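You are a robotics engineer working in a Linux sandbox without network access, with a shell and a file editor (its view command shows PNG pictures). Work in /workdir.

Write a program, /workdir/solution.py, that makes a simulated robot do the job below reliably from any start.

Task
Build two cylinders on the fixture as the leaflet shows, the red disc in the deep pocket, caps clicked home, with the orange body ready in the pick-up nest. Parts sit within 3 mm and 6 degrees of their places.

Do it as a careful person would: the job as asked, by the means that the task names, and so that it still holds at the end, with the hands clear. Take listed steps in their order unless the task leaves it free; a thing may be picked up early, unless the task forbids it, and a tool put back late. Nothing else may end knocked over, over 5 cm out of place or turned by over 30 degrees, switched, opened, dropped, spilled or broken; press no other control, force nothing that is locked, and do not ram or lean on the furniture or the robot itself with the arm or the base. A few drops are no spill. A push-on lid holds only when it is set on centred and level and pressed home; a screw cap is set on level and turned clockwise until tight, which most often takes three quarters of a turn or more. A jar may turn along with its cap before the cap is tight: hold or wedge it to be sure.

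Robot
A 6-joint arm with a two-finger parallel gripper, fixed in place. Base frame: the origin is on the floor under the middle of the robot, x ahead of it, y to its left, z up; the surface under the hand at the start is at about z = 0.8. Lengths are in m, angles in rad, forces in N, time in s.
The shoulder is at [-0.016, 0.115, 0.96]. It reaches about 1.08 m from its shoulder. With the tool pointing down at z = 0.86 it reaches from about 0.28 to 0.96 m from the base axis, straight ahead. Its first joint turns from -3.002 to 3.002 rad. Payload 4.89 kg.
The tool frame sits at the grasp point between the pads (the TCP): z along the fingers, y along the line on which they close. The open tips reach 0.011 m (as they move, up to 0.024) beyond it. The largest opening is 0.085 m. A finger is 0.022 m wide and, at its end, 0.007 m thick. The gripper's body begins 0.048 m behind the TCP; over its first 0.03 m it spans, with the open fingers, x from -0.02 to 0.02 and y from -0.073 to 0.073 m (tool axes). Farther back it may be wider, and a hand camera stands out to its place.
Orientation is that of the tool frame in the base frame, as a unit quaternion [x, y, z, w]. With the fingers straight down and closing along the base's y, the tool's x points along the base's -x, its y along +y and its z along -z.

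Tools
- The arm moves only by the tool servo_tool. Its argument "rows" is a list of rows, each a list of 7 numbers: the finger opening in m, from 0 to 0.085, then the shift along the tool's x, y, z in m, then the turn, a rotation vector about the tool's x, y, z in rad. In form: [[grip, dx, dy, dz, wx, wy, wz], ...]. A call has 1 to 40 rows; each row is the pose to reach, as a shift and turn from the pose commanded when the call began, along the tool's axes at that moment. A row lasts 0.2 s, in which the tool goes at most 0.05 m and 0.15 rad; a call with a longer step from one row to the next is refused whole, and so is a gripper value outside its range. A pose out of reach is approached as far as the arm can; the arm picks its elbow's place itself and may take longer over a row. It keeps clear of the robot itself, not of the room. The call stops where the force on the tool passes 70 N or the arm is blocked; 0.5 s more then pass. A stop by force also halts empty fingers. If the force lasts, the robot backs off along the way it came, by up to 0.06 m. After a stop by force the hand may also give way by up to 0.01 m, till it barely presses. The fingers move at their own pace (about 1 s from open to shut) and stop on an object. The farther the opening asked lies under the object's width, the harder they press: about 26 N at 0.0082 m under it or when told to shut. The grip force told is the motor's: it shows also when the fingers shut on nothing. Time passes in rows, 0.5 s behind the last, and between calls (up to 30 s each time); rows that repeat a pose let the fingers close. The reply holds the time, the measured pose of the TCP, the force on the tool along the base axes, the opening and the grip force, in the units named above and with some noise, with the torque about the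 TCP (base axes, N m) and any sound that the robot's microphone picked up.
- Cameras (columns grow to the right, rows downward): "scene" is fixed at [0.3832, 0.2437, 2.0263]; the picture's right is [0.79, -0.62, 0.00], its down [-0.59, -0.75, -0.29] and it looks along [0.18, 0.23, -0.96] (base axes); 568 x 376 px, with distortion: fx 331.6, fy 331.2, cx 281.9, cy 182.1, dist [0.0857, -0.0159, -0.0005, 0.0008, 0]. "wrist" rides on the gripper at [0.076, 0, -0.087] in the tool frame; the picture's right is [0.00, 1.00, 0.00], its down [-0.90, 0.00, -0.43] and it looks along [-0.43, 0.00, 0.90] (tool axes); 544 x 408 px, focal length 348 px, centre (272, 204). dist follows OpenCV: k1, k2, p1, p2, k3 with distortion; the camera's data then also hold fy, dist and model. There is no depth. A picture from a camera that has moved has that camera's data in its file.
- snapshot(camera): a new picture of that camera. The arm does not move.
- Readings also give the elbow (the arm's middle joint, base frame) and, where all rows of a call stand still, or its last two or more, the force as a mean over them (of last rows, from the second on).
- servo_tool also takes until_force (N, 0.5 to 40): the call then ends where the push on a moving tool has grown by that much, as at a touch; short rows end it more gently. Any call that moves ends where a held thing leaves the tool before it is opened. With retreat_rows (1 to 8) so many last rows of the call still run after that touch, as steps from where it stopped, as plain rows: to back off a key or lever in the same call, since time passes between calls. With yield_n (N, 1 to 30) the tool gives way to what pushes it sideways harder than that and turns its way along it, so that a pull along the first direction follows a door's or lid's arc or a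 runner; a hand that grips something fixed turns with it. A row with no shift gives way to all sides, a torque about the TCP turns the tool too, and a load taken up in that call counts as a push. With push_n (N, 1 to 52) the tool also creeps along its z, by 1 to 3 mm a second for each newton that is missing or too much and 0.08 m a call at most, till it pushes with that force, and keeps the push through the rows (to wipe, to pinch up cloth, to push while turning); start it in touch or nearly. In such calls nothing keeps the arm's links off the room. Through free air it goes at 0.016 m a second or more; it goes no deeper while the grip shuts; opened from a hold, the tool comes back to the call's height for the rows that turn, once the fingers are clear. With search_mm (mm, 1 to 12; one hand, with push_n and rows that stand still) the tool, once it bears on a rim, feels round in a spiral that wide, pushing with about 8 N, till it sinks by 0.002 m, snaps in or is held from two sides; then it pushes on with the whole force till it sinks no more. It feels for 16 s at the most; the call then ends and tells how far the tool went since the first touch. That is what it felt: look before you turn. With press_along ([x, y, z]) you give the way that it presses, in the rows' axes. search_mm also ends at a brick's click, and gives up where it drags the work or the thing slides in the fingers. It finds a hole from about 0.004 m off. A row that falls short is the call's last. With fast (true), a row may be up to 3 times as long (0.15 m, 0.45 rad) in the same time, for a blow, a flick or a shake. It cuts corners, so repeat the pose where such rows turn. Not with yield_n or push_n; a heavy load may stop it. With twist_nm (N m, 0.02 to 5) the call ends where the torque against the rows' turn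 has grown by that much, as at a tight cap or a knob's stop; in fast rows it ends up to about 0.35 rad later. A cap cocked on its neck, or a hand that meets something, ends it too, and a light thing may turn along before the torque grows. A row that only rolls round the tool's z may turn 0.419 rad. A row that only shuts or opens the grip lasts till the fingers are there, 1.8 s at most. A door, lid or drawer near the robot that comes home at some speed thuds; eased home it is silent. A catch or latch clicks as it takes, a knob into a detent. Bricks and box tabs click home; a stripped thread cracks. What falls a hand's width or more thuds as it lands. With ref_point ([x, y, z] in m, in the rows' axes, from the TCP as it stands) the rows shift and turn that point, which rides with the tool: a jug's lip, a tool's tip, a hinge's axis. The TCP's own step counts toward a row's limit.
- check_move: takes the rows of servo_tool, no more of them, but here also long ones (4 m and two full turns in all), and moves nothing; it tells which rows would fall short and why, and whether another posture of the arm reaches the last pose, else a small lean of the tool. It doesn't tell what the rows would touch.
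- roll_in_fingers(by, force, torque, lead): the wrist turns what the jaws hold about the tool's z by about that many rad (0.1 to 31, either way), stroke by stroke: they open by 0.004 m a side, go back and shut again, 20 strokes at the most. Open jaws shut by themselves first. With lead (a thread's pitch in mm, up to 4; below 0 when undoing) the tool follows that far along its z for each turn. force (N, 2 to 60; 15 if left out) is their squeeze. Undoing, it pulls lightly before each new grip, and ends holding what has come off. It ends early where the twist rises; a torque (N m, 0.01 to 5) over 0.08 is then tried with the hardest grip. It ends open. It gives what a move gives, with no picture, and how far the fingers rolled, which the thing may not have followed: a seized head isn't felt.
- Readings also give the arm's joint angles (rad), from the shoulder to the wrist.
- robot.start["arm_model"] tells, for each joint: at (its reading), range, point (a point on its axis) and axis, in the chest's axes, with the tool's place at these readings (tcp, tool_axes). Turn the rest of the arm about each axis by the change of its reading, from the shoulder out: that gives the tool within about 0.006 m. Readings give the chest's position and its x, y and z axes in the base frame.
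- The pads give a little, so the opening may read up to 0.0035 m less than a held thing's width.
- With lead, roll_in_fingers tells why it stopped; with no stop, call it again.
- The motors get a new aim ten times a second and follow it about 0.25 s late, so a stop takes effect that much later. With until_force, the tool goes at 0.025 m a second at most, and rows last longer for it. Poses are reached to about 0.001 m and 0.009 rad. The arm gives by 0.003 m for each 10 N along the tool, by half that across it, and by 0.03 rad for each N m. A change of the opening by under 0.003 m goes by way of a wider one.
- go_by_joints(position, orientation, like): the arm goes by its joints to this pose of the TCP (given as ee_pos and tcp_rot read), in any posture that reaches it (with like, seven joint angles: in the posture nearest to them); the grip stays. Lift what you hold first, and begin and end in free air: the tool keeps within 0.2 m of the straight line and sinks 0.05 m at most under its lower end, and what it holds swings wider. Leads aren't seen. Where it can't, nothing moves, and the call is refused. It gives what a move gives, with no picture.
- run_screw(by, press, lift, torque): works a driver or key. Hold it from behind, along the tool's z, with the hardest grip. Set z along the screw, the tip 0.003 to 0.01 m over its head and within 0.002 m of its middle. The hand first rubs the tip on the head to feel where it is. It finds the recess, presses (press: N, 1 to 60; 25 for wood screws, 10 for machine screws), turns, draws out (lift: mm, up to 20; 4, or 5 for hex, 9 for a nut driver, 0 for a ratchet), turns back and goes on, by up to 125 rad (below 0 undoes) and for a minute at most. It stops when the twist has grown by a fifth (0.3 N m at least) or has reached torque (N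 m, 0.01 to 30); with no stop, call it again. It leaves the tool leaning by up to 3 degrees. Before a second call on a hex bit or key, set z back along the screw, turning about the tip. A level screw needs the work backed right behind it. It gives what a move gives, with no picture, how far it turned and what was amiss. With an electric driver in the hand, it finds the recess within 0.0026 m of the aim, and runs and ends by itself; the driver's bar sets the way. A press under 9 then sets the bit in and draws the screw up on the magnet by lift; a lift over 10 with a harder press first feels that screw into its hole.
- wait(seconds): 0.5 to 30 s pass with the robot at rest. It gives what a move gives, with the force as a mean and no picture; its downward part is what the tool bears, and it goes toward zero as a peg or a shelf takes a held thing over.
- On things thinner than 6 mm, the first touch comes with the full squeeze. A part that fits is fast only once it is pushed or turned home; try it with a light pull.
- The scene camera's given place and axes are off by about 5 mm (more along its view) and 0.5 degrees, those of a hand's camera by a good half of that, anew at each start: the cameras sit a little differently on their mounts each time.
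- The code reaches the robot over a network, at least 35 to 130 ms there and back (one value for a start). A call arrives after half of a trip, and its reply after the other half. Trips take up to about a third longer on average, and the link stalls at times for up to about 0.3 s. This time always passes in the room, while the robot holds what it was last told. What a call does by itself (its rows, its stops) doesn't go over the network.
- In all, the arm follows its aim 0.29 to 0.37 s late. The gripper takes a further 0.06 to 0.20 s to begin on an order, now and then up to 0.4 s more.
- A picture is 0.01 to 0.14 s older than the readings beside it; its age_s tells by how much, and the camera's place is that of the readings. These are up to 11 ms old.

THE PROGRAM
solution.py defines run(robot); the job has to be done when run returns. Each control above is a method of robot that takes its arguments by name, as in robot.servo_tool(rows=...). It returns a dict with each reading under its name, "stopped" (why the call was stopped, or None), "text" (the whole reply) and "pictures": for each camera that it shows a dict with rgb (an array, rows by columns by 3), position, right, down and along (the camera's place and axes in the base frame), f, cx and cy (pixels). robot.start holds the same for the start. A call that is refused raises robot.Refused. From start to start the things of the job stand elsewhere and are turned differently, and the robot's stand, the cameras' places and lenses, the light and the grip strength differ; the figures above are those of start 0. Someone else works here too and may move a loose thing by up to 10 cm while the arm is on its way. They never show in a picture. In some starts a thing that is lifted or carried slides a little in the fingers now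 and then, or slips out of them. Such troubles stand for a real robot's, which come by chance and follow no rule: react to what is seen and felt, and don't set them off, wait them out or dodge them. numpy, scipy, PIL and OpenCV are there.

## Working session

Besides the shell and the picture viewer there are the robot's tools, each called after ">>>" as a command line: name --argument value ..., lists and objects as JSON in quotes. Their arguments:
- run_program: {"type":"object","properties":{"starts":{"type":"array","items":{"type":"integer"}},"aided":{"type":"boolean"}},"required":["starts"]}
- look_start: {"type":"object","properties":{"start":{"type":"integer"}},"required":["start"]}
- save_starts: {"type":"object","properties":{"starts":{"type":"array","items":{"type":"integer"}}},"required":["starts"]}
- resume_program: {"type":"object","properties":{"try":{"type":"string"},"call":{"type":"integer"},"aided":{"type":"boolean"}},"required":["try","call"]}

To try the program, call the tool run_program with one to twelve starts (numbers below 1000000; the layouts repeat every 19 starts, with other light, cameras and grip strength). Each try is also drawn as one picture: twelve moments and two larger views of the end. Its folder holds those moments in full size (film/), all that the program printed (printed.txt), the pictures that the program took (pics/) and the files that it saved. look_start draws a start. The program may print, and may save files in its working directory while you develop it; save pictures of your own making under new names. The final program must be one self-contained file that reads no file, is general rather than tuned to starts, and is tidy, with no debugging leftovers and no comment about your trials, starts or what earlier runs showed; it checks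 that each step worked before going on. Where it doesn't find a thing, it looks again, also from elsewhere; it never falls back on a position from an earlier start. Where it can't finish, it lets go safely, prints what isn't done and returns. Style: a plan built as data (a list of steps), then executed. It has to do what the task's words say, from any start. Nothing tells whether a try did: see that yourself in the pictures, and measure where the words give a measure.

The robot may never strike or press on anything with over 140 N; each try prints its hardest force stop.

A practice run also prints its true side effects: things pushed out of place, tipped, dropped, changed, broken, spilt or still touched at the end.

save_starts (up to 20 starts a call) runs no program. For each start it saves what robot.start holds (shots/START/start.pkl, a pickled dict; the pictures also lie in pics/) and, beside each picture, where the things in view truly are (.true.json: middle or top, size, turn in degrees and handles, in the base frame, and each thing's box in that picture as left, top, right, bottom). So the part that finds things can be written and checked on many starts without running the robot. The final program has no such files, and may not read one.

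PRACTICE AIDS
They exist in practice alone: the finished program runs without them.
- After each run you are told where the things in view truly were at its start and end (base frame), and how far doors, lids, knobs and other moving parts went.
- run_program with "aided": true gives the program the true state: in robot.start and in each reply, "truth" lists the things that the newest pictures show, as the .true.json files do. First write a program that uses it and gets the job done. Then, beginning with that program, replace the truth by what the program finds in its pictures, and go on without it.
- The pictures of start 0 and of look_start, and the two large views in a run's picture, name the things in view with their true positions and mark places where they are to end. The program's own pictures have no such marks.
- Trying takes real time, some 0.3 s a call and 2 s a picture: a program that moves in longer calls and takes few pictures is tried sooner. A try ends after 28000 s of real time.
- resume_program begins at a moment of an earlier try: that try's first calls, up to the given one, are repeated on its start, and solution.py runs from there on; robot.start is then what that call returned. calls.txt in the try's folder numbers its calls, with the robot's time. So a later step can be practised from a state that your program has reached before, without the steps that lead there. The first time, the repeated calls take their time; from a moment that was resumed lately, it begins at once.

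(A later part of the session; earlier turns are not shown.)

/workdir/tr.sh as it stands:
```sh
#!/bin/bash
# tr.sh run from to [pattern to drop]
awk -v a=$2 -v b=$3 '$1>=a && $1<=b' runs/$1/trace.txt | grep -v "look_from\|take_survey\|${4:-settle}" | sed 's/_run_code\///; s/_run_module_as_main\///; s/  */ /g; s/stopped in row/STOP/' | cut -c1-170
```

>>> run_program --starts '[1,2,3,4,6,7,8,9]' --aided true

```text
start 1: the program ran to its end; ended at 1013 s after 546 calls; force stops 0; side effects: none; picture: runs/014_start1/film.png
truly, at the start (base frame, m): red disc part middle [0.753, 0.322, 0.839], turned -45.0 degrees; wide white piston middle [0.588, 0.217, 0.816], turned -45.0 degrees; green practice body middle [0.511, 0.294, 0.819], turned -45.0 degrees; narrow brass piston middle [0.703, 0.087, 0.816], turned -91.0 degrees; copper spring middle [0.754, 0.051, 0.813], turned -45.0 degrees; orange practice body middle [0.795, 0.01, 0.819], turned -45.0 degrees; yellow practice cap middle [0.629, 0.176, 0.811], turned -45.0 degrees; yellow practice cap middle [0.678, 0.127, 0.811], turned -45.0 degrees; upper coils middle [0.754, 0.051, 0.821], slid to 0.0 (shut 0.0, open 0.008); practice parts rail middle [0.653, 0.152, 0.803], turned -45.0 degrees
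truly, at the end (base frame, m): red disc part middle [0.72, 0.357, 0.826], turned -45.0 degrees; green practice body middle [0.753, 0.322, 0.839], turned -45.0 degrees; orange practice body middle [0.644, 0.456, 0.842], turned -46.0 degrees; yellow practice cap middle [0.72, 0.357, 0.84], turned -38.0 degrees; yellow practice cap middle [0.753, 0.322, 0.853], turned 79.0 degrees; practice parts rail middle [0.653, 0.152, 0.803], turned -45.0 degrees; spring feeder slide middle [0.88, 0.209, 0.826], slid to 0.0 (shut 0.0, open 0.066); end cap middle [1.042, 0.302, 0.936], turned -45.0 degrees
truly, parts that move: upper coils slides from 0 (shut) to 8 (open) mm: 0 at the start, 0 to 1.4 on the way, 0 at the end; spring feeder slide slides from 0 (shut) to 66 (open) mm: 0 at the start, 0 to 0 on the way, 0 at the end; clamp knob turns from 0 (shut) to 180 (open) degrees: 0 at the start, 0 to 0 on the way, 0 at the end; slotted stop bar slides from 0 (shut) to 40 (open) mm: 0 at the start, 0 to 0 on the way, 0 at the end; cap pusher slides from 0 (shut) to 83 (open) mm: 0 at the start, 0 to 0 on the way, 0 at the end; height probe slides from 0 (shut) to 64 (open) mm: 0 at the start, 0 to 0 on the way, 0 at the end
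Trouble: the wide white piston slipped out of the fingers.
Trouble: the copper spring doesn't go in.
Trouble: the yellow cap slipped out of the fingers.
The yellow cap has fallen over and is stood up again.
The orange body has slid in the fingers.
The job is done.

start 2: the program ran to its end; ended at 484 s after 265 calls; force stops 0; side effects: none; picture: runs/014_start2/film.png
truly, at the start (base frame, m): red disc part middle [0.789, 0.499, 0.839], turned -45.0 degrees; wide white piston middle [0.623, 0.394, 0.816], turned -45.0 degrees; copper spring middle [0.588, 0.429, 0.813], turned -45.0 degrees; green practice body middle [0.547, 0.47, 0.819], turned -45.0 degrees; narrow brass piston middle [0.754, 0.262, 0.816], turned -45.0 degrees; copper spring middle [0.79, 0.227, 0.813], turned -45.0 degrees; orange practice body middle [0.831, 0.186, 0.819], turned -45.0 degrees; yellow practice cap middle [0.664, 0.353, 0.811], turned -45.0 degrees; yellow practice cap middle [0.713, 0.303, 0.811], turned -45.0 degrees; spare end cap middle [0.373, 0.709, 0.807], turned -45.0 degrees; upper coils middle [0.588, 0.429, 0.821], slid to 0.0 (shut 0.0, open 0.008); spare end cap middle [0.338, 0.744, 0.807], turned -45.0 degrees; upper coils middle [0.415, 0.734, 0.817], slid to 0.0 (shut 0.0, open 0.008); coil spring middle [0.415, 0.734, 0.809], turned 121.0 degrees; upper coils middle [0.401, 0.754, 0.817], slid to 0.0 (shut 0.0, open 0.008); coil spring middle [0.401, 0.754, 0.809], turned -128.0 degrees
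truly, at the end (base frame, m): red disc part middle [0.756, 0.533, 0.826], turned -45.0 degrees; green practice body middle [0.789, 0.499, 0.839], turned -45.0 degrees; orange practice body middle [0.679, 0.633, 0.842], turned -45.0 degrees; yellow practice cap middle [0.756, 0.533, 0.84], turned -45.0 degrees; yellow practice cap middle [0.789, 0.499, 0.853], turned 0.0 degrees; practice parts rail middle [0.689, 0.328, 0.803], turned -45.0 degrees; upper coils middle [0.924, 0.377, 0.929], slid to 0.0 (shut 0.0, open 0.008); coil spring middle [0.924, 0.377, 0.921], turned -45.0 degrees; spring feeder slide middle [0.915, 0.386, 0.826], slid to 0.0 (shut 0.0, open 0.066); end cap middle [1.078, 0.478, 0.936], turned -45.0 degrees; end cap middle [1.078, 0.478, 0.927], turned -45.0 degrees; end cap middle [1.078, 0.478, 0.918], turned -45.0 degrees
truly, parts that move: upper coils slides from 0 (shut) to 8 (open) mm: 0 at the start, 0 to 2.6 on the way, 0 at the end; spring feeder slide slides from 0 (shut) to 66 (open) mm: 0 at the start, 0 to 0 on the way, 0 at the end; clamp knob turns from 0 (shut) to 180 (open) degrees: 0 at the start, 0 to 0 on the way, 0 at the end; cap pusher slides from 0 (shut) to 83 (open) mm: 0 at the start, 0 to 0 on the way, 0 at the end; height probe slides from 0 (shut) to 64 (open) mm: 0 at the start, 0 to 0 on the way, 0 at the end; slotted stop bar slides from 0 (shut) to 40 (open) mm: 0 at the start, 0 to 0 on the way, 0 at the end
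The job is done.

start 3: the program ran to its end; ended at 472 s after 262 calls; force stops 0; side effects: none; picture: runs/014_start3/film.png
truly, at the start (base frame, m): red disc part middle [0.789, 0.428, 0.839], turned -45.0 degrees; wide white piston middle [0.63, 0.317, 0.816], turned -45.0 degrees; copper spring middle [0.595, 0.353, 0.813], turned -45.0 degrees; green practice body middle [0.554, 0.394, 0.819], turned -45.0 degrees; narrow brass piston middle [0.762, 0.186, 0.816], turned -45.0 degrees; copper spring middle [0.797, 0.15, 0.813], turned -45.0 degrees; orange practice body middle [0.838, 0.109, 0.819], turned -45.0 degrees; yellow practice cap middle [0.671, 0.276, 0.811], turned -45.0 degrees; yellow practice cap middle [0.721, 0.227, 0.811], turned -45.0 degrees; upper coils middle [0.595, 0.353, 0.821], slid to 0.0 (shut 0.0, open 0.008); practice parts rail middle [0.696, 0.252, 0.803], turned -45.0 degrees; spare end cap middle [0.373, 0.638, 0.807], turned -45.0 degrees; coil spring middle [0.415, 0.663, 0.809], turned 121.0 degrees; spare end cap middle [0.338, 0.673, 0.807], turned -45.0 degrees; tray of spare parts middle [0.391, 0.691, 0.806], turned -45.0 degrees
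truly, at the end (base frame, m): red disc part middle [0.756, 0.461, 0.826], turned -45.0 degrees; green practice body middle [0.79, 0.428, 0.839], turned -60.0 degrees; orange practice body middle [0.679, 0.562, 0.842], turned -45.0 degrees; yellow practice cap middle [0.756, 0.461, 0.84], turned -45.0 degrees; yellow practice cap middle [0.79, 0.428, 0.853], turned 0.0 degrees; practice parts rail middle [0.696, 0.252, 0.803], turned -45.0 degrees; upper coils middle [0.924, 0.307, 0.929], slid to 0.0 (shut 0.0, open 0.008); spring feeder slide middle [0.915, 0.315, 0.826], slid to 0.0 (shut 0.0, open 0.066)
truly, parts that move: upper coils slides from 0 (shut) to 8 (open) mm: 0 at the start, 0 to 2.6 on the way, 0 at the end; spring feeder slide slides from 0 (shut) to 66 (open) mm: 0 at the start, 0 to 0 on the way, 0 at the end; slotted stop bar slides from 0 (shut) to 40 (open) mm: 0 at the start, 0 to 0 on the way, 0 at the end; clamp knob turns from 0 (shut) to 180 (open) degrees: 0 at the start, 0 to 0 on the way, 0 at the end; cap pusher slides from 0 (shut) to 83 (open) mm: 0 at the start, 0 to 0 on the way, 0 at the end
The job is done.

start 4: the program ran to its end; ended at 517 s after 281 calls; force stops 0; side effects: none; picture: runs/014_start4/film.png
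truly, at the start (base frame, m): red disc part middle [0.789, 0.428, 0.839], turned -45.0 degrees; wide white piston middle [0.623, 0.323, 0.816], turned -45.0 degrees; copper spring middle [0.588, 0.359, 0.813], turned -45.0 degrees; green practice body middle [0.547, 0.4, 0.819], turned -45.0 degrees; narrow brass piston middle [0.754, 0.192, 0.816], turned -45.0 degrees; copper spring middle [0.79, 0.156, 0.813], turned -45.0 degrees; orange practice body middle [0.831, 0.115, 0.819], turned -45.0 degrees; yellow practice cap middle [0.664, 0.282, 0.811], turned -45.0 degrees; yellow practice cap middle [0.713, 0.233, 0.811], turned -45.0 degrees; upper coils middle [0.588, 0.359, 0.821], slid to 0.0 (shut 0.0, open 0.008); practice parts rail middle [0.689, 0.257, 0.803], turned -45.0 degrees
truly, at the end (base frame, m): red disc part middle [0.756, 0.462, 0.826], turned -45.0 degrees; green practice body middle [0.79, 0.428, 0.839], turned -45.0 degrees; orange practice body middle [0.68, 0.563, 0.842], turned -45.0 degrees; yellow practice cap middle [0.756, 0.462, 0.84], turned -45.0 degrees; yellow practice cap middle [0.79, 0.428, 0.853], turned 0.0 degrees; practice parts rail middle [0.689, 0.257, 0.803], turned -45.0 degrees; upper coils middle [0.924, 0.307, 0.929], slid to 0.0 (shut 0.0, open 0.008); spring feeder slide middle [0.915, 0.315, 0.826], slid to 0.0 (shut 0.0, open 0.066); end cap middle [1.078, 0.407, 0.936], turned -45.0 degrees
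truly, parts that move: upper coils slides from 0 (shut) to 8 (open) mm: 0 at the start, 0 to 2.6 on the way, 0 at the end; spring feeder slide slides from 0 (shut) to 66 (open) mm: 0 at the start, 0 to 0 on the way, 0 at the end; clamp knob turns from 0 (shut) to 180 (open) degrees: 0 at the start, 0 to 0 on the way, 0 at the end; height probe slides from 0 (shut) to 64 (open) mm: 0 at the start, 0 to 0 on the way, 0 at the end; slotted stop bar slides from 0 (shut) to 40 (open) mm: 0 at the start, 0 to 0 on the way, 0 at the end
The job is done.

start 6: the program ran to its end; ended at 617 s after 362 calls; force stops 0; side effects: none; picture: runs/014_start6/film.png
truly, at the start (base frame, m): red disc part middle [0.824, 0.393, 0.839], turned -45.0 degrees; wide white piston middle [0.658, 0.288, 0.816], turned -45.0 degrees; green practice body middle [0.582, 0.364, 0.819], turned -45.0 degrees; narrow brass piston middle [0.79, 0.157, 0.816], turned -45.0 degrees; copper spring middle [0.815, 0.128, 0.813], turned -57.0 degrees; orange practice body middle [0.866, 0.08, 0.819], turned -45.0 degrees; yellow practice cap middle [0.699, 0.247, 0.811], turned -45.0 degrees; yellow practice cap middle [0.749, 0.198, 0.811], turned -45.0 degrees; upper coils middle [0.815, 0.128, 0.821], slid to 0.0 (shut 0.0, open 0.008); practice parts rail middle [0.724, 0.222, 0.803], turned -45.0 degrees
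truly, at the end (base frame, m): red disc part middle [0.791, 0.427, 0.826], turned -48.0 degrees; green practice body middle [0.823, 0.393, 0.839], turned -32.0 degrees; orange practice body middle [0.714, 0.527, 0.842], turned -45.0 degrees; yellow practice cap middle [0.791, 0.427, 0.84], turned -45.0 degrees; yellow practice cap middle [0.823, 0.393, 0.853], turned 0.0 degrees; practice parts rail middle [0.724, 0.222, 0.803], turned -45.0 degrees; upper coils middle [0.959, 0.272, 0.929], slid to 0.0 (shut 0.0, open 0.008); spring feeder slide middle [0.951, 0.28, 0.826], slid to 0.0 (shut 0.0, open 0.066); end cap middle [1.113, 0.372, 0.936], turned -45.0 degrees
truly, parts that move: upper coils slides from 0 (shut) to 8 (open) mm: 0 at the start, 0 to 2.7 on the way, 0 at the end; spring feeder slide slides from 0 (shut) to 66 (open) mm: 0 at the start, 0 to 0 on the way, 0 at the end; clamp knob turns from 0 (shut) to 180 (open) degrees: 0 at the start, 0 to 0 on the way, 0 at the end; cap pusher slides from 0 (shut) to 83 (open) mm: 0 at the start, 0 to 0 on the way, 0 at the end; height probe slides from 0 (shut) to 64 (open) mm: 0 at the start, 0 to 0 on the way, 0 at the end; slotted stop bar slides from 0 (shut) to 40 (open) mm: 0 at the start, 0 to 0 on the way, 0 at the end
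The red disc has slid in the fingers.
Trouble: the narrow brass piston slipped out of the fingers.
The job is done.

start 7: the program ran to its end; ended at 538 s after 294 calls; force stops 0; side effects: none; picture: runs/014_start7/film.png
truly, at the start (base frame, m): red disc part middle [0.789, 0.499, 0.839], turned -45.0 degrees; wide white piston middle [0.623, 0.394, 0.816], turned -45.0 degrees; copper spring middle [0.588, 0.429, 0.813], turned -45.0 degrees; green practice body middle [0.547, 0.47, 0.819], turned -45.0 degrees; narrow brass piston middle [0.766, 0.254, 0.816], turned 126.0 degrees; copper spring middle [0.79, 0.227, 0.813], turned -45.0 degrees; orange practice body middle [0.831, 0.186, 0.819], turned -45.0 degrees; yellow practice cap middle [0.664, 0.353, 0.811], turned -45.0 degrees; yellow practice cap middle [0.713, 0.303, 0.811], turned -45.0 degrees
truly, at the end (base frame, m): red disc part middle [0.756, 0.534, 0.826], turned -46.0 degrees; green practice body middle [0.789, 0.5, 0.839], turned -29.0 degrees; orange practice body middle [0.68, 0.633, 0.842], turned -45.0 degrees; yellow practice cap middle [0.756, 0.534, 0.84], turned -46.0 degrees; yellow practice cap middle [0.789, 0.5, 0.853], turned 0.0 degrees; upper coils middle [0.924, 0.377, 0.929], slid to 0.0 (shut 0.0, open 0.008); practice parts rail middle [0.689, 0.328, 0.803], turned -45.0 degrees; spring feeder slide middle [0.915, 0.386, 0.826], slid to 0.0 (shut 0.0, open 0.066); end cap middle [1.078, 0.478, 0.936], turned -45.0 degrees
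truly, parts that move: upper coils slides from 0 (shut) to 8 (open) mm: 0 at the start, 0 to 2.6 on the way, 0 at the end; spring feeder slide slides from 0 (shut) to 66 (open) mm: 0 at the start, 0 to 0 on the way, 0 at the end; clamp knob turns from 0 (shut) to 180 (open) degrees: 0 at the start, 0 to 0 on the way, 0 at the end; height probe slides from 0 (shut) to 64 (open) mm: 0 at the start, 0 to 0 on the way, 0 at the end; slotted stop bar slides from 0 (shut) to 40 (open) mm: 0 at the start, 0 to 0 on the way, 0 at the end
The job is done.

start 8: the program ran to its end; ended at 544 s after 297 calls; force stops 0; side effects: none; picture: runs/014_start8/film.png
truly, at the start (base frame, m): red disc part middle [0.647, 0.499, 0.839], turned -45.0 degrees; green practice body middle [0.405, 0.47, 0.819], turned -45.0 degrees; orange practice body middle [0.689, 0.186, 0.819], turned -45.0 degrees; yellow practice cap middle [0.522, 0.353, 0.811], turned -45.0 degrees; yellow practice cap middle [0.572, 0.304, 0.811], turned -45.0 degrees
truly, at the end (base frame, m): red disc part middle [0.614, 0.534, 0.826], turned -47.0 degrees; green practice body middle [0.647, 0.5, 0.839], turned -30.0 degrees; orange practice body middle [0.539, 0.634, 0.842], turned -45.0 degrees; yellow practice cap middle [0.614, 0.534, 0.84], turned -45.0 degrees; yellow practice cap middle [0.647, 0.5, 0.853], turned 0.0 degrees; practice parts rail middle [0.547, 0.328, 0.803], turned -45.0 degrees; upper coils middle [0.782, 0.378, 0.929], slid to 0.0 (shut 0.0, open 0.008); coil spring middle [0.782, 0.378, 0.921], turned -45.0 degrees; spring feeder slide middle [0.774, 0.386, 0.826], slid to 0.0 (shut 0.0, open 0.066); end cap middle [0.936, 0.478, 0.936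], turned -45.0 degrees
truly, parts that move: spring feeder slide slides from 0 (shut) to 66 (open) mm: 0 at the start, 0 to 0 on the way, 0 at the end; upper coils slides from 0 (shut) to 8 (open) mm: 0 at the start, 0 to 0 on the way, 0 at the end; clamp knob turns from 0 (shut) to 180 (open) degrees: 0 at the start, 0 to 0 on the way, 0 at the end; slotted stop bar slides from 0 (shut) to 40 (open) mm: 0 at the start, 0 to 0 on the way, 0 at the end; cap pusher slides from 0 (shut) to 83 (open) mm: 0 at the start, 0 to 0 on the way, 0 at the end; height probe slides from 0 (shut) to 64 (open) mm: 0 at the start, 0 to 0 on the way, 0 at the end
The job is done.

start 9: the program ran to its end; ended at 486 s after 266 calls; force stops 0; side effects: none; picture: runs/014_start9/film.png
truly, at the start (base frame, m): red disc part middle [0.824, 0.393, 0.839], turned -45.0 degrees; wide white piston middle [0.658, 0.288, 0.816], turned -45.0 degrees; copper spring middle [0.612, 0.323, 0.813], turned -73.0 degrees; green practice body middle [0.582, 0.364, 0.819], turned -45.0 degrees; narrow brass piston middle [0.79, 0.156, 0.816], turned -45.0 degrees; orange practice body middle [0.866, 0.08, 0.819], turned -45.0 degrees; yellow practice cap middle [0.699, 0.247, 0.811], turned -45.0 degrees; yellow practice cap middle [0.749, 0.197, 0.811], turned -45.0 degrees; spare end cap middle [0.409, 0.602, 0.807], turned -45.0 degrees; spare end cap middle [0.373, 0.638, 0.807], turned -45.0 degrees; wide-bore cylinder body middle [0.326, 0.687, 0.815], turned 127.0 degrees; upper coils middle [0.45, 0.627, 0.817], slid to 0.0 (shut 0.0, open 0.008); upper coils middle [0.417, 0.664, 0.817], slid to 0.0 (shut 0.0, open 0.008); upper coils middle [0.436,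 0.648, 0.817], slid to 0.0 (shut 0.0, open 0.008); upper coils middle [0.4, 0.682, 0.817], slid to 0.0 (shut 0.0, open 0.008); wide-bore cylinder body middle [0.29, 0.72, 0.815], turned -91.0 degrees
truly, at the end (base frame, m): red disc part middle [0.791, 0.426, 0.826], turned -45.0 degrees; green practice body middle [0.824, 0.392, 0.839], turned -45.0 degrees; orange practice body middle [0.716, 0.527, 0.842], turned -45.0 degrees; yellow practice cap middle [0.791, 0.426, 0.84], turned -45.0 degrees; yellow practice cap middle [0.824, 0.392, 0.853], turned 0.0 degrees; practice parts rail middle [0.724, 0.222, 0.803], turned -45.0 degrees; upper coils middle [0.959, 0.271, 0.929], slid to 0.0 (shut 0.0, open 0.008); spring feeder slide middle [0.951, 0.28, 0.826], slid to 0.0 (shut 0.0, open 0.066); end cap middle [1.113, 0.372, 0.936], turned -45.0 degrees; end cap middle [1.113, 0.372, 0.927], turned -45.0 degrees; end cap middle [1.113, 0.372, 0.918], turned -45.0 degrees; end cap middle [1.113, 0.372, 0.91], turned -45.0 degrees
truly, parts that move: upper coils slides from 0 (shut) to 8 (open) mm: 0 at the start, 0 to 2.4 on the way, 0 at the end; spring feeder slide slides from 0 (shut) to 66 (open) mm: 0 at the start, 0 to 0 on the way, 0 at the end; clamp knob turns from 0 (shut) to 180 (open) degrees: 0 at the start, 0 to 0 on the way, 0 at the end; slotted stop bar slides from 0 (shut) to 40 (open) mm: 0 at the start, 0 to 0 on the way, 0 at the end; cap pusher slides from 0 (shut) to 83 (open) mm: 0 at the start, 0 to 0 on the way, 0 at the end
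The yellow cap has slid in the fingers.
The job is done.
```

```bash
cd /workdir; ./tr.sh 014_start1 60 330 "settle\|refine\|pick/travel\|let_go" | cut -c1-150 | head -120
```

```text
64 >>> Done: red disc to the deep pocket.
68 locate -> <wide w [-93.6, 0.0, 7.0] ax fit 0.76> 
68 plan_grasp -> <grasp [-93.6 0. 42. ] [0. 0.] op 24 w 8 sure True cost -2.1> 
71 look pick/confirm [-93.6 -0.2 57.8] | wide whi [-92.9 0.2 16.7] t0
72 pick/lower/shift t 120.2 [-92.4 0.5 42.1] [ 0.3 -0.1] F [-0.2 0.2 -0.1] w 24.1 
74 pick/grip t 123.5 [-93.4 -0. 42.4] [ 0.3 -0.1] F [-0.1 -0.1 0.2] w 8.2 
75 bring/carry/shift t 125.4 [-93.4 0.7 83.1] [ 0.3 -0.1] foot [-93.6 0.6 47.7] F [-0.2 -0.2 0.2] w 8.2 
76 bring/carry/go t 127.4 [-76. 71.9 82.1] [ 0.1 -0.2] F [-0.5 -0.6 -0.7] w 0.1 STOP 7: the held thi 
76 >>> Trouble: the wide white piston slipped out of the fingers.
92 likely_places -> [[-58. 177.9 32. ] [-54. 165.9 68. ] [-26. 173.9 48. ] [-34. 181.9 4. ]] 
98 fit_any_pose -> <wide w [-65.45, 184.18, 37.06] ax [0.83, 0.4, -0.39] fit 0.28> (4s)
98 examine -> <wide w [-65.45, 184.18, 37.06] ax [0.83, 0.4, -0.39] fit 0.28> (4s)
104 fit_any_pose -> <wide w [-57.53, 169.17, 76.25] ax [-0.0, -1.0, 0.0] fit 0.37> (4s)
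104 examine -> <wide w [-57.53, 169.17, 76.25] ax [-0.0, -1.0, 0.0] fit 0.37> (4s)
110 fit_any_pose -> <wide w [-17.42, 176.09, 29.2] ax [-0.13, -0.27, 0.95] fit 0.38> (4s)
110 examine -> <wide w [-17.42, 176.09, 29.2] ax [-0.13, -0.27, 0.95] fit 0.38> (4s)
116 fit_any_pose -> <wide w [-42.78, 165.66, 14.93] ax [0.0, 0.99, -0.1] fit 0.36> (3s)
116 examine -> <wide w [-42.78, 165.66, 14.93] ax [0.0, 0.99, -0.1] fit 0.36> (4s)
138 likely_places -> [[-58. 202. 32.] [-38. 210. 4.] [-54. 170. 48.] [-34. 178. 20.]] 
144 fit_any_pose -> <wide w [-50.66, 217.07, 31.12] ax [-0.0, -0.99, -0.1] fit 0.33> (4s)
144 examine -> <wide w [-50.66, 217.07, 31.12] ax [-0.0, -0.99, -0.1] fit 0.33> (4s)
150 fit_any_pose -> <wide w [-36.91, 204.87, -1.1] ax [0.32, 0.2, -0.92] fit 0.34> (4s)
150 examine -> <wide w [-36.91, 204.87, -1.1] ax [0.32, 0.2, -0.92] fit 0.34> (4s)
156 fit_any_pose -> <wide w [-91.56, 0.03, 8.13] ax [-0.01, -0.0, 1.0] fit 0.77> (3s)
156 examine -> <wide w [-91.79, 0.0, 8.43] ax fit 0.77> (4s)
156 locate -> <wide w [-91.79, 0.0, 8.43] ax fit 0.77> (28s)
156 plan_grasp -> <grasp [-91.8 0. 43.4] [0. 0.] op 24 w 8 sure True cost -2.1> 
160 look pick/confirm [-91. -0.4 58.7] | wide whi [-91.5 0.2 16.7] t0
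161 pick/lower/shift t 305.8 [-92.3 -0.4 42.5] [0. 0.1] F [-0.1 0. -0.1] w 23.5 
162 pick/grip t 307.7 [-92.3 -0.4 42.6] [0. 0.1] F [0. 0. 0.1] w 8.2 
163 bring/carry/shift t 309.7 [-92.1 -0.7 82.8] [0. 0.1] foot [-91.6 -0.6 48.6] F [-0.1 0.3 0.3] w 8.2 
164 bring/carry/go t 313.2 [-99.3 191.3 82.3] [0. 0.1] foot [-98.8 191.4 48.1] F [0. 0.2 0.1] w 8.2 
165 insert/bring/go t 314.7 [-99. 191.2 83.2] [0. 0.1] foot [-98.5 191.3 49. ] F [-0.1 -0.1 0.5] w 8.2 
166 enter/lower/shift t 317.5 [-99.3 191.3 72.7] [0. 0.1] foot [-98.8 191.4 38.5] F [ 0. 0.1 -0.2] w 8.2 
172 enter/lower/shift t 326.7 [-98.1 191.9 65.8] [0. 0.1] foot [-97.6 192. 31.6] F [ 0.1 -0. -0.1] w 8.2 
178 gleam_in_bore -> 0.86 
178 >>> Done: wide white piston to the deep pocket.
182 locate -> <copper [-156.6, 5.1, 7.0] ax fit 1.00> 
182 plan_grasp -> <grasp [-156.6 5.1 40.6] [0. 0.] op 27 w 15 sure True cost -3.0> 
184 look pick/confirm [-156.4 5. 61.4] | copper s [-156.6 4.5 13.7] t0 | green pr [-201.8 0.3 19.7] t0
185 pick/lower/shift t 348.7 [-156.6 5.2 41.4] [ 0. -0.1] F [0.1 0.2 0.1] w 27.5 
186 pick/grip t 350.7 [-156.6 5.3 41.5] [ 0. -0.1] F [ 0.1 -0.1 0. ] w 16.0 
187 bring/carry/shift t 352.6 [-156.8 4.7 83.7] [ 0. -0.1] foot [-156.8 4.7 49.2] F [-0.2 -0. 0.2] w 16.0 
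188 bring/carry/go t 356.8 [-99.1 191.5 82.4] [ 0. -0.1] foot [-99. 191.6 47.9] F [0.1 0.3 0.2] w 16.0 
189 insert/bring/go t 358.3 [-97.9 191. 83.4] [ 0. -0.1] foot [-97.8 191.1 48.9] F [ 0.4 -0.3 -0.2] w 16.0 
191 enter/lower/shift t 362.6 [-99.7 192.4 72.7] [ 0. -0.1] foot [-99.7 192.5 38.2] F [-0.3 0. 0. ] w 16.0 
193 enter/lower/shift t 366.4 [-98.1 192.4 64.8] [ 0. -0.1] foot [-98. 192.4 30.3] F [ 0.3 -0.2 -0. ] w 16.0 
199 gleam_in_bore -> 0.55 
199 >>> Done: copper spring to the deep pocket.
203 locate -> <yellow [-35.7, 0.4, 7.0] ax fit 1.00> 
203 plan_grasp -> <grasp [-35.7 0.4 34. ] [0. 0.] op 52 w 40 sure True cost -1.1> 
205 look pick/confirm [-35.7 -0. 44.1] | yellow p [-34.9 0.2 11.7] t0
206 pick/lower/shift t 388.1 [-35.8 0.2 34.4] [-0.1 -0.3] F [0.3 0. 0.2] w 52.4 
207 pick/grip t 390.0 [-35.8 0.2 34.5] [-0.1 -0.3] F [ 0.1 -0.1 -0. ] w 40.1 
208 bring/carry/shift t 392.0 [-35.2 -0.9 76.4] [-0.1 -0.3] foot [-35.1 -0.9 48.9] F [-0. -0. -0.1] w 40.1 
209 bring/carry/go t 395.7 [-97.6 191.2 76.9] [-0.1 -0.3] foot [-97.6 191.2 49.4] F [-0. -0.1 0.2] w 40.1 
210 look close/bring/sight_held [-97.6 191.2 76.9] | red disc [-97.7 191.9 26.7] t0 inhand [ 0.3 0.7 50.2] | wide whi [-97.7 191.9 25.7] t0 inhand [ 0
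211 close/bring/go t 397.5 [-98.4 190.9 78.1] [-0.1 -0.3] foot [-98.3 190.9 50.6] F [ 0. 0.2 -0.2] w 40.1 
212 enter/lower/shift t 399.8 [-98.5 190.8 68.5] [-0.1 -0.3] foot [-98.4 190.8 41. ] F [ 0.2 -0.3 -0.2] w 40.1 
214 enter/lower/shift t 403.9 [-98.8 192.1 64. ] [-0.1 -0.3] foot [-98.7 192.1 36.5] F [-0.5 -0.1 3.2] w 39.8 
215 close/lower/shift t 405.9 [-98.6 192.3 63.9] [-0.1 -0.3] foot [-98.5 192.3 36.4] F [ 1.1 -0.4 1.4] w 39.8 STOP 7: the force on 
222 press_home/travel/go t 419.7 [-99. 191.6 80. ] [-0.2 -0.3] F [ 0.1 0. -0.1] w 0.0 
223 is_done/press_home/grip t 421.2 [-99. 191.6 80. ] [-0.2 -0.3] F [-0.1 0.1 -0.1] w 0.0 
225 press_home/lower/shift t 427.1 [-98.1 192.9 68.9] [-0.2 -0.3] F [-1. -1.8 2.7] w 0.0 STOP 20: the force o ['heard: snap']
226 is_done/press_home/shift t 428.4 [-98.1 192.9 74.3] [-0.2 -0.3] F [-0.1 -0.1 -0. ] w 0.0 
226 press_home -> True 
226 >>> Done: yellow cap to the deep pocket.
231 locate -> <green [-201.5, 0.3, 7.0] ax fit 0.99> 
231 plan_grasp -> <grasp [-201.5 0.3 41.5] [0. 0.] op 52 w 40 sure True cost -3.0> 
234 look pick/confirm [-202. 0.3 60.8] | green pr [-201.8 0.3 19.7] t0
235 pick/lower/shift t 445.5 [-200.9 0.3 40.9] [-0.1 -0.1] F [-0.2 0.2 -0.1] w 52.6 
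236 pick/grip t 447.5 [-200.9 0.3 41.1] [-0.1 -0.3] F [-0.1 0. -0.2] w 40.3 
237 bring/carry/shift t 449.4 [-200. 0.5 76.9] [-0.1 -0.3] foot [-200.6 0.5 42.8] F [0.2 0.2 0.1] w 40.3 
238 bring/carry/go t 454.2 [-50.9 191.1 76.9] [-0.1 -0.3] foot [-51.5 191.1 42.8] F [ 0.1 0.2 -0.2] w 40.3 
239 look seat/bring/sight_held [-50.9 191.1 76.9] | green pr [-51.8 191.1 55.7] t0 inhand [ 0.9 0. 21.2]
240 seat/bring/go t 455.9 [-49.9 191.6 73.8] [-0.1 -0.3] foot [-50.5 191.5 39.7] F [-0.2 -0.1 -0.2] w 40.3 
241 enter/lower/shift t 458.0 [-49.5 192.1 66.3] [-0.1 -0.2] foot [-50.1 192.2 32.2] F [-0.1 0.1 -0. ] w 40.3 
247 enter/lower/shift t 467.3 [-49.8 192.2 61.3] [-0.1 -0.3] foot [-50.4 192.2 27.2] F [-0.3 0.6 0.8] w 40.3 STOP 10: the force o 
253 >>> Done: green body to the shallow pocket.
257 locate -> <narrow [80.3, -10.9, 7.0] ax fit 0.91> 
257 plan_grasp -> <grasp [ 80.3 -10.9 42. ] [0. 0.] op 24 w 8 sure True cost -2.1> 
259 look pick/confirm [ 79.7 -10.8 57. ] | narrow b [ 80.3 -10.5 16.7] t0 | yellow p [34.4 0.1 11.7] t0
260 pick/lower/shift t 489.2 [ 79.7 -10.8 41.6] [0.2 0. ] F [-0.2 0.1 -0.2] w 24.0 
261 pick/grip t 491.1 [ 79.8 -10.9 41.8] [0.2 0. ] F [-0.3 0.2 0.2] w 8.0 
262 bring/carry/shift t 493.2 [ 80.4 -10.9 96.7] [0.2 0. ] foot [ 80.9 -10.9 61.9] F [-0.3 0.1 0. ] w 8.0 
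263 bring/carry/go t 497.8 [-48.7 191.2 95.7] [0.2 0. ] foot [-48.2 191.2 60.9] F [ 0.1 0.2 -0.4] w 8.0 
264 insert/bring/go t 499.3 [-49.2 192.3 96.7] [0.2 0. ] foot [-48.7 192.3 61.9] F [0.3 0.1 0.1] w 8.0 
266 enter/lower/shift t 503.4 [-51.5 192.4 86.2] [0.2 0. ] foot [-51. 192.4 51.4] F [ 0.1 -0.1 -0. ] w 8.0 
270 enter/lower/shift t 510.1 [-51.6 192.7 77.4] [0.2 0. ] foot [-51.1 192.7 42.6] F [-0.3 -0.2 -0.1] w 8.0 
276 gleam_in_bore -> 0.77 
276 >>> Done: narrow brass piston to the shallow pocket.
280 locate -> <copper [142.3, -0.2, 7.0] ax fit 1.00> 
280 plan_grasp -> <grasp [142.3 -0.2 40.6] [0. 0.] op 27 w 15 sure True cost -3.0> 
282 look pick/confirm [142.8 -0.6 60.1] | copper s [141.8 0.1 13.7] t0
283 pick/lower/shift t 532.2 [142.4 0.3 40.6] [-0.1 -0. ] F [ 0.1 -0.2 0.2] w 27.4 
284 pick/grip t 534.1 [142.4 0.3 40.6] [-0.1 -0. ] F [-0. -0.2 -0. ] w 16.0 
285 bring/carry/shift t 536.3 [141.9 0.1 94.6] [-0.1 -0. ] foot [141.8 0.1 61. ] F [-0.2 0.2 0.1] w 16.0 
286 bring/carry/go t 541.4 [-49.9 192. 94.8] [-0.1 -0. ] foot [-50. 192.1 61.2] F [ 0.1 0.2 -0.3] w 16.0 
287 insert/bring/go t 543.0 [-50.1 192. 96. ] [-0.1 0. ] foot [-50.2 192. 62.4] F [ 0.1 -0.2 -0.1] w 16.0 
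288 enter/lower/shift t 545.7 [-50.1 191.8 83.9] [-0.1 0. ] foot [-50.3 191.8 50.3] F [ 0.3 -0.1 0. ] w 16.0 
289 enter/lower/shift t 547.2 [-50. 191.8 81.3] [-0.1 0. ] foot [-50.1 191.8 47.7] F [0. 0.8 0.5] w 16.0 STOP 5: the force on 
290 insert/enter/shift t 548.6 [-50.3 191.8 84.1] [-0.1 0. ] foot [-50.5 191.9 50.5] F [-0.2 0.1 -0.5] w 16.0 
291 enter/lower/shift t 550.5 [-50.2 192.5 81.4] [-0.1 0. ] foot [-50.3 192.6 47.8] F [0.3 0.4 0.3] w 16.0 STOP 6: the force on 
292 insert/enter/shift t 551.8 [-50.1 192.5 83.3] [-0.1 0. ] foot [-50.2 192.6 49.7] F [-0. -0.1 0.2] w 16.0 
297 enter/lower/shift t 559.1 [-51.3 191.8 81.3] [-0.1 0. ] foot [-51.5 191.9 47.7] F [ 0.3 0.4 -0.1] w 16.0 STOP 7: the force on 
298 insert/enter/shift t 560.4 [-51.2 191.7 84.1] [-0.1 0. ] foot [-51.3 191.8 50.5] F [ 0. -0. 0.] w 16.0 
301 enter/lower/shift t 564.7 [-49.9 192.7 81.2] [-0.1 0. ] foot [-50.1 192.7 47.6] F [-0.6 0. -0.1] w 16.0 STOP 5: the force on 
302 insert/enter/shift t 566.0 [-50.1 192.5 84.4] [-0.1 0. ] foot [-50.3 192.5 50.8] F [0.1 0.1 0. ] w 16.0 
303 enter/lower/shift t 568.1 [-50.2 192.5 81.2] [-0.1 0. ] foot [-50.3 192.6 47.6] F [ 0.5 0.6 -0.3] w 16.0 STOP 7: the force on 
304 insert/enter/shift t 569.4 [-49.4 193. 83.9] [-0.1 0. ] foot [-49.5 193. 50.3] F [-0.3 0.1 0.3] w 16.0 
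306 enter/lower/shift t 572.6 [-49.8 191.3 81.3] [-0.1 0. ] foot [-50. 191.4 47.7] F [ 0.5 -0.8 1.2] w 16.0 STOP 6: the force on 
307 insert/enter/shift t 574.0 [-49.9 191.6 83.2] [-0.1 0. ] foot [-50.1 191.6 49.6] F [0. 0.1 0. ] w 16.0 
309 enter/lower/shift t 577.5 [-51.3 192.2 81.1] [-0.1 0. ] foot [-51.4 192.3 47.5] F [ 0.5 -0.3 -0.1] w 16.0 STOP 8: the force on 
310 insert/enter/shift t 578.8 [-51.3 192.2 83.2] [-0.1 0. ] foot [-51.4 192.3 49.6] F [ 0.1 -0.2 -0.2] w 16.0 
312 enter/lower/shift t 582.2 [-49.2 192.1 81.2] [-0.1 0. ] foot [-49.4 192.2 47.6] F [ 1.2 -1. -0.1] w 16.0 STOP 7: the force on 
313 insert/enter/shift t 583.5 [-48.5 192.5 84.5] [-0.1 0. ] foot [-48.7 192.6 50.9] F [0.2 0. 0.3] w 16.0 
315 enter/lower/shift t 586.6 [-51.1 192.5 81.2] [-0.1 0. ] foot [-51.3 192.5 47.6] F [-0.1 0.2 -0.4] w 16.0 STOP 6: the force on 
316 insert/enter/shift t 587.9 [-52.2 193.2 83.1] [-0.1 0. ] foot [-52.4 193.2 49.5] F [ 0.1 -0.3 0.2] w 16.0 
318 enter/lower/shift t 591.4 [-48.4 191.3 81.1] [-0.1 0. ] foot [-48.5 191.3 47.5] F [-0.2 0.9 1.5] w 16.0 STOP 8: the force on 
319 insert/enter/shift t 592.7 [-48.6 191.2 84.2] [-0.1 0. ] foot [-48.7 191.3 50.6] F [-0.2 0. 0. ] w 16.0 
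```

```bash
cd /workdir && ./tr.sh 014_start1 330 546 "settle\|refine\|pick/travel\|let_go\|enter/shift" | cut -c1-150 | head -90; grep -h "gleam" runs/014_*/trace.txt | awk '{printf "%s ",$4}'
```

```text
334 enter/lower/shift t 614.1 [-52.3 192.5 81. ] [-0.1 -0. ] foot [-52.4 192.6 47.4] F [-0.2 -0.8 0. ] w 16.0 STOP 5: the force on 
341 enter/lower/shift t 623.8 [-47.7 191.5 81.1] [-0.1 0. ] foot [-47.9 191.5 47.5] F [-0.2 0.8 -0.1] w 16.0 STOP 5: the force on 
345 enter/lower/shift t 629.8 [-53.3 192.8 81.2] [-0.1 0. ] foot [-53.5 192.9 47.6] F [0.1 0.6 0.6] w 16.0 STOP 7: the force on 
348 enter/lower/shift t 634.1 [-47.1 192.1 81.1] [-0.1 0. ] foot [-47.2 192.2 47.5] F [0.2 0.6 0.8] w 16.0 STOP 5: the force on 
349 >>> Trouble: the copper spring doesn't go in.
350 lay_down/carry/shift t 636.8 [-47.9 191.7 94.5] [-0.1 -0. ] foot [-48.1 191.8 60.9] F [-0.2 -0.1 0. ] w 16.0 
351 lay_down/carry/go t 641.3 [ -60. -113. 93.9] [-0.1 0. ] foot [ -60.1 -112.9 60.3] F [-0.3 0. -0.2] w 16.0 
352 lay_down/go t 643.4 [ -59.1 -112.4 55.7] [-0.1 0. ] foot [ -59.3 -112.4 22.1] F [-0.1 -0.2 -0.1] w 16.0 
353 lay_down/lower/shift t 646.2 [ -57.8 -113.3 41.1] [-0.1 0. ] foot [ -58. -113.3 7.5] F [ 0.2 -0.2 0.4] w 16.0 
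354 lay_down/lower/shift t 649.3 [ -58.9 -113.7 32.8] [-0.1 0. ] foot [ -59. -113.6 -0.8] F [ 0.4 -0.4 0.6] w 16.0 STOP 12: the force o 
355 lay_down/shift t 650.7 [ -58.7 -113.7 32.8] [-0.1 0. ] foot [ -58.9 -113.6 -0.8] F [-0.1 -0.3 -0.1] w 16.0 
356 lay_down/release/grip t 652.6 [ -58.8 -113.3 33.9] [-0.1 0. ] F [-0.1 -0. 0. ] w 32.4 
357 lay_down/shift t 654.8 [ -58.4 -113.3 72.8] [-0.1 0. ] F [0. 0.1 0.2] w 32.4 
364 likely_places -> [[ -59. -113.7 -5.8] [ -59. -109.7 24.2]] 
364 fit_any_pose -> <copper [-58.81, -113.56, -0.3] ax [-0.0, 0.01, 1.0] fit 0.86> 
364 examine -> <copper [-58.81, -113.47, -0.3] ax fit 0.86> 
364 locate -> <copper [-58.81, -113.47, -0.3] ax fit 0.86> 
364 plan_grasp -> <grasp [ -58.8 -113.5 33.3] [0. 0.] op 27 w 15 sure True cost -3.0> 
368 look pick/confirm [ -59.4 -114. 53.2] | copper s [ -58.4 -113.6 6.7] t0
369 pick/lower/shift t 679.2 [ -58.8 -113.8 33.3] [-0.1 0. ] F [-0.1 0.1 0.2] w 27.8 
370 pick/grip t 681.1 [ -58.8 -113.8 33.3] [-0.1 0. ] F [-0.1 -0. -0.1] w 16.1 
371 bring/carry/shift t 683.5 [ -58.3 -114.7 93.9] [-0.1 0. ] foot [ -58.3 -114.6 60.3] F [-0.2 0. 0.1] w 16.1 
372 bring/carry/go t 688.0 [-49.9 194. 95.9] [-0.1 0. ] foot [-49.9 194. 62.3] F [ 0.2 -0. -0.2] w 16.1 
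373 insert/bring/go t 689.6 [-49.8 193.9 95.9] [-0.1 0. ] foot [-49.9 193.9 62.3] F [-0.2 -0.1 0.1] w 16.1 
375 enter/lower/shift t 693.8 [-49.6 192.3 83. ] [-0.1 0. ] foot [-49.6 192.4 49.4] F [ 0.1 -0.1 0. ] w 16.1 
378 enter/lower/shift t 698.3 [-50.4 191.9 81.5] [-0.1 0. ] foot [-50.4 192. 47.9] F [ 0.4 -0.2 0.4] w 16.1 STOP 6: the force on 
380 enter/lower/shift t 701.6 [-50.6 191.8 81.5] [-0.1 0. ] foot [-50.6 191.8 47.9] F [-0.2 -0.3 0.9] w 16.1 STOP 7: the force on 
387 enter/lower/shift t 711.1 [-51.6 192.1 81.7] [-0.1 0. ] foot [-51.6 192.2 48.1] F [0.8 0.4 0.3] w 16.1 STOP 5: the force on 
393 enter/lower/shift t 719.5 [-49.8 193.1 81.6] [-0.1 0. ] foot [-49.8 193.2 48. ] F [-0.1 -0.5 0.7] w 16.1 STOP 5: the force on 
400 enter/lower/shift t 729.5 [-50.3 193.3 81.5] [-0.1 0. ] foot [-50.3 193.4 47.9] F [ 0. -0.4 0. ] w 16.1 STOP 7: the force on 
405 enter/lower/shift t 736.3 [-49.8 191.6 81.6] [-0.1 0. ] foot [-49.9 191.7 48. ] F [ 0.3 -0.5 0.1] w 16.1 STOP 5: the force on 
408 enter/lower/shift t 740.9 [-51.5 192.3 81.3] [-0.1 0. ] foot [-51.6 192.4 47.7] F [0.6 0.3 0.7] w 16.1 STOP 7: the force on 
415 enter/lower/shift t 750.8 [-48.6 192.5 81.3] [-0.1 0. ] foot [-48.7 192.6 47.7] F [ 0.8 1. -0.4] w 16.1 STOP 7: the force on 
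419 enter/lower/shift t 756.9 [-51. 193.9 81.4] [-0.1 0. ] foot [-51. 194. 47.8] F [0.3 1. 0.3] w 16.1 STOP 7: the force on 
423 enter/lower/shift t 762.8 [-49.3 191.3 81.4] [-0.1 0. ] foot [-49.3 191.4 47.8] F [ 0.4 0. -1. ] w 16.1 STOP 7: the force on 
426 enter/lower/shift t 767.4 [-49.2 193.4 81.4] [-0.1 0. ] foot [-49.2 193.5 47.8] F [0.1 0.5 0.3] w 16.1 STOP 7: the force on 
429 enter/lower/shift t 772.6 [-50.6 190.7 77.5] [-0.1 0. ] foot [-50.6 190.8 43.9] F [0. 0.1 0.2] w 16.1 
435 gleam_in_bore -> 0.58 
435 >>> Done: copper spring to the shallow pocket.
439 locate -> <yellow [34.5, 0.3, 7.0] ax fit 1.00> 
439 plan_grasp -> <grasp [34.5 0.3 34. ] [-45. 0.] op 52 w 40 sure True cost -1.1> 
443 look pick/confirm [34.3 0.5 44.2] | yellow p [34.4 0.1 11.7] t0
444 pick/lower/shift t 796.9 [34.5 0.7 34.1] [-45. -0.2] F [-0.1 0.3 -0.2] w 51.7 
445 pick/grip t 798.9 [34.4 0.6 34.3] [-45. -0.2] F [-0. 0.1 0.1] w 39.5 
446 bring/carry/shift t 801.0 [33.9 0.6 87.6] [-45. -0.1] foot [34.1 0.4 60.3] F [ 0.2 -0.3 0.3] w 39.5 
447 bring/carry/go t 803.6 [-49.1 87.1 87. ] [-21.1 -0.1] F [ 1.2 -0.2 -0.6] w 0.0 STOP 10: the held th 
447 >>> Trouble: the yellow cap slipped out of the fingers.
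463 likely_places -> [[-59.1 41.1 8. ] [-55.1 33.1 68. ]] 
469 likely_places -> [[-57.1 43.1 10. ]] 
469 fit_any_pose -> <yellow [-57.51, 45.26, 5.38] ax [0.01, -0.43, 0.9] fit 0.99> (2s)
469 examine -> <yellow [-57.51, 45.26, 5.38] ax [0.01, -0.43, 0.9] fit 0.99> (3s)
469 locate -> <yellow [-57.51, 45.26, 5.38] ax [0.01, -0.43, 0.9] fit 0.99> (3s)
469 >>> The yellow cap has fallen over and is stood up again.
469 plan_grasp -> <grasp [-57.5 43.3 31.2] [-75. 0.] op 52 w 40 sure True cost -1.2> 
473 look pick/confirm [-57.3 42.9 50.5] | yellow p [-57.5 42.6 9.7] t25
474 pick/lower/shift t 860.3 [-55.6 42.5 31.4] [-75.3 -0.2] F [ 0.1 0.2 -0. ] w 52.4 
478 pick/grip t 866.2 [-57.9 43.8 31.6] [-75.3 -0.2] F [-0.1 0.1 0.3] w 40.0 
479 lay_down/carry/shift t 867.8 [-57.3 44.1 51.5] [-75.3 -0.2] foot [-57.6 45.3 25.3] F [-0.4 0.1 -0.1] w 40.0 
480 lay_down/carry/go t 872.7 [ -60.5 -116. 50.3] [-0.6 -0.1] foot [ -61.8 -116. 24.1] F [-0.4 -0. -0.2] w 40.0 
481 lay_down/go t 874.8 [ -69.7 -115.2 48. ] [ -0.5 -25.5] foot [ -59.6 -115.2 23.7] F [0.3 0.1 0.3] w 40.0 
482 lay_down/lower/shift t 877.6 [ -70.6 -115.4 34.1] [ -0.5 -25.5] foot [ -60.5 -115.5 9.8] F [ 0.2 -0.1 -0.1] w 40.0 
483 lay_down/lower/shift t 880.4 [ -70.7 -114.5 25.8] [ -0.5 -25.5] foot [ -60.7 -114.6 1.5] F [ 0.2 -0.1 0.5] w 40.0 STOP 11: the force o 
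484 lay_down/shift t 881.7 [ -70.8 -114.6 26.6] [ -0.5 -25.5] foot [ -60.7 -114.7 2.3] F [-0.2 -0.4 -0.1] w 40.0 
485 lay_down/release/grip t 883.7 [ -70.8 -114.6 26.6] [ -0.5 -25.5] F [-0.1 -0.2 0. ] w 55.7 
486 lay_down/shift t 885.8 [ -71.1 -115. 67.2] [ -0.5 -25.5] F [-0.4 -0. 0.1] w 55.7 
493 likely_places -> [[ -60.7 -116.6 6. ]] 
493 fit_any_pose -> <yellow [-61.24, -115.67, 0.05] ax fit 1.00> (2s)
493 examine -> <yellow [-61.14, -115.67, 0.05] ax fit 1.00> (2s)
493 locate -> <yellow [-61.14, -115.67, 0.05] ax fit 1.00> (2s)
493 plan_grasp -> <grasp [ -61.1 -115.7 27.1] [0. 0.] op 52 w 40 sure True cost -1.1> 
497 look pick/confirm [ -61.6 -115.4 37.5] | yellow p [ -60.5 -115.7 4.7] t0
498 pick/lower/shift t 911.8 [ -62.3 -115.6 28.4] [-0.2 -0.1] F [0.1 0.1 0.1] w 52.1 
500 pick/grip t 915.0 [ -61.3 -115.4 27.5] [-0.2 -0.1] F [ 0.1 -0. 0.1] w 39.8 
501 bring/carry/shift t 917.4 [ -59.7 -116. 87.5] [-0.2 -0.1] foot [ -59.6 -116.1 60. ] F [0. 0.2 0. ] w 39.8 
502 bring/carry/go t 921.9 [-49.3 192.2 88.5] [-0.2 0. ] foot [-49.2 192.2 61. ] F [ 0.1 0.1 -0.1] w 39.8 
503 look close/bring/sight_held [-49.3 192.2 88.5] | yellow p [-48.9 192.5 66.7] t1 inhand [-0.4 0.3 21.8] | green pr [-50.3 191.1 39.7] t0 inhand [ 1
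504 close/bring/go t 923.7 [-49.3 192.2 88.5] [-0.2 0. ] foot [-49.2 192.2 61. ] F [ 0.1 0.1 -0.3] w 39.8 
505 enter/lower/shift t 925.6 [-49. 192.6 84.7] [-0.2 0. ] foot [-48.9 192.7 57.2] F [ 0.1 -0.1 0.1] w 39.8 
507 enter/lower/shift t 929.9 [-50.1 191.8 77.4] [-0.2 0. ] foot [-50.1 191.8 49.9] F [-0.6 0.1 3.8] w 39.8 
508 close/lower/shift t 932.2 [-50.6 192. 76.1] [-0.2 -0.2] foot [-50.4 192.3 48.7] F [-0. -0.9 13.5] w 39.8 
515 press_home/travel/go t 946.7 [-50.3 193.1 95.6] [-0.2 0. ] F [ 0.2 0.2 -0.3] w 0.0 
516 is_done/press_home/grip t 948.2 [-50.3 193. 95.6] [-0.2 0. ] F [ 0.1 -0.2 -0.1] w 0.0 
518 press_home/lower/shift t 953.9 [-49.8 191.8 82. ] [-0.2 -0. ] F [0.1 0.7 2.1] w 0.0 STOP 19: the force o ['heard: snap']
519 is_done/press_home/shift t 955.2 [-49.8 191.6 86.7] [-0.2 0. ] F [ 0.2 -0. -0.3] w 0.0 
519 press_home -> True 
519 >>> Done: yellow cap to the shallow pocket.
524 locate -> <orange [200.5, 0.1, 7.0] ax fit 0.98> 
524 plan_grasp -> <grasp [200.5 0.1 42.5] [-45. 0.] op 52 w 40 sure True cost -3.0> 
527 look pick/confirm [200.7 -0.4 60.7] | orange p [199.8 0. 19.7] t0
528 pick/lower/shift t 974.1 [198.8 -0.3 44. ] [-45.2 0.2] F [-0. 0.1 -0.4] w 52.4 
0.86 0.55 0.77 0.58 0.81 0.50 0.74 0.48 0.88 0.53 0.76 0.53 0.89 0.54 0.81 0.56 0.78 0.56 0.75 0.50 0.78 0.58 0.77 0.55 0.85 0.53 0.77 0.57 0.84 0.54 0.78 0.52 
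```

```bash
cd /workdir && grep -h -B3 -A2 "slid " runs/014_*/trace.txt | grep "slid <\|sight_held" | sed 's/  */ /g' | cut -c1-330; grep -A14 "slipped" runs/014_start6/trace.txt | cut -c1-170 | tail -3;  ./tr.sh 014_start6 175 290 "settle\|refine\|pick/travel\|let_go\|enter/shift" | cut -c1-150 | grep -B3 -A16 slipped
```

```text
534 look seat/bring/sight_held [-220.3 208.5 116.3] | orange p [-220. 208.2 90.7] t0 inhand [-0.4 0. 25.6]
534 slid <orange [-0.32, -0.0, 36.29] ax [0.0, -0.0, -1.0] fit 0.98> <orange [-0.32, -0.0, 38.29] ax [0.0, -0.0, -1.0] fit 3.59>
54 look seat/bring/sight_held [-97.3 192.1 79.5] | red disc [-97.4 192.2 52.6] t0 inhand [ 0. 0.1 26.9]
54 slid <red di [0.7, 0.0, 40.85] ax [0.0, 0.0, -1.0] fit 0.94> <red di [0.7, 0.0, 39.0] ax [0.0, -0.0, -1.0] fit 3.57>
218 look close/bring/sight_held [-50.2 192.7 88. ] | narrow b [-50.2 192.3 38.2] t0 inhand [ 0.1 -0.5 49.8] | green pr [-51. 191.6 39.2] t0 inhand [ 0.8 -1.2 48.8] | yellow p [-52.4 193. 66.2] t1 inhand [ 2.2 0.3 21.8]
218 slid <yellow [0.04, -0.0, 26.71] ax [-0.01, 0.0, -1.0] fit 0.99> <yellow [0.04, -0.0, 28.21] ax [-0.01, -0.0, -1.0] fit 3.89>
237     likely_places -> [[-46.2  -1.7  12. ]] 
237     fit_any_pose -> <narrow [-45.75, -1.21, 7.94] ax [0.01, 0.0, 1.0] fit 0.99> 
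237     refine <narrow [-45.62, -1.18, 8.04] ax  fit 0.99>
213 pick/grip t 348.7 [92. -0. 41.7] [ 0.3 -0.3] F [ 0.1 -0. -0.1] w 7.7 
214 bring/carry/shift t 350.7 [92.2 -1.8 93.3] [ 0.2 -0.3] foot [92.2 -1.6 58.6] F [-0.4 0.3 -0.2] w 7.7 
215 bring/carry/go t 353.8 [-50.2 86.3 99.2] [0.3 0.1] F [0.3 0.4 0.1] w 0.3 STOP 13: the held th 
215 >>> Trouble: the narrow brass piston slipped out of the fingers.
231 likely_places -> [[-48.2 0.3 12. ] [-48.2 12.3 40. ] [-36.2 -7.7 60. ] [-56.2 24.3 68. ]] 
237 likely_places -> [[-46.2 -1.7 12. ]] 
237 fit_any_pose -> <narrow [-45.75, -1.21, 7.94] ax [0.01, 0.0, 1.0] fit 0.99> 
237 examine -> <narrow [-45.62, -1.18, 8.04] ax fit 0.99> (2s)
237 locate -> <narrow [-45.62, -1.18, 8.04] ax fit 0.99> (2s)
237 plan_grasp -> <grasp [-45.6 -1.2 43.1] [0. 0.] op 24 w 8 sure True cost -2.1> 
241 look pick/confirm [-45.7 -1.7 59.5] | narrow b [-45.8 -0.9 16.6] t0
242 pick/lower/shift t 404.3 [-47.5 -3.6 43.6] [-0.1 -0. ] F [-0.4 0.3 -0.1] w 24.0 
245 pick/grip t 408.6 [-46. -0.6 42.4] [-0.1 -0. ] F [-0. 0.1 -0.1] w 7.8 
246 bring/carry/shift t 410.7 [-44.9 -3.6 95.5] [-0.1 -0. ] foot [-44.5 -3.8 61.1] F [ 0.1 -0.4 -0. ] w 7.8 
247 bring/carry/go t 414.1 [-52.7 191.3 92.9] [-0.1 -0. ] foot [-52.4 191. 58.5] F [ 0.1 0.4 -0. ] w 7.8 
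248 insert/bring/go t 415.6 [-52.6 191.1 94. ] [-0.1 -0. ] foot [-52.2 190.9 59.6] F [-0.3 0. -0.4] w 7.8 
250 enter/lower/shift t 419.4 [-50.8 190.5 86. ] [-0.1 -0. ] foot [-50.5 190.3 51.6] F [-0.1 0.1 0.1] w 7.8 
256 enter/lower/shift t 428.1 [-50.8 191.9 77.9] [-0.1 -0. ] foot [-50.5 191.7 43.5] F [-0.2 -0.1 -0.3] w 7.8 
262 gleam_in_bore -> 0.75 
262 >>> Done: narrow brass piston to the shallow pocket.
```

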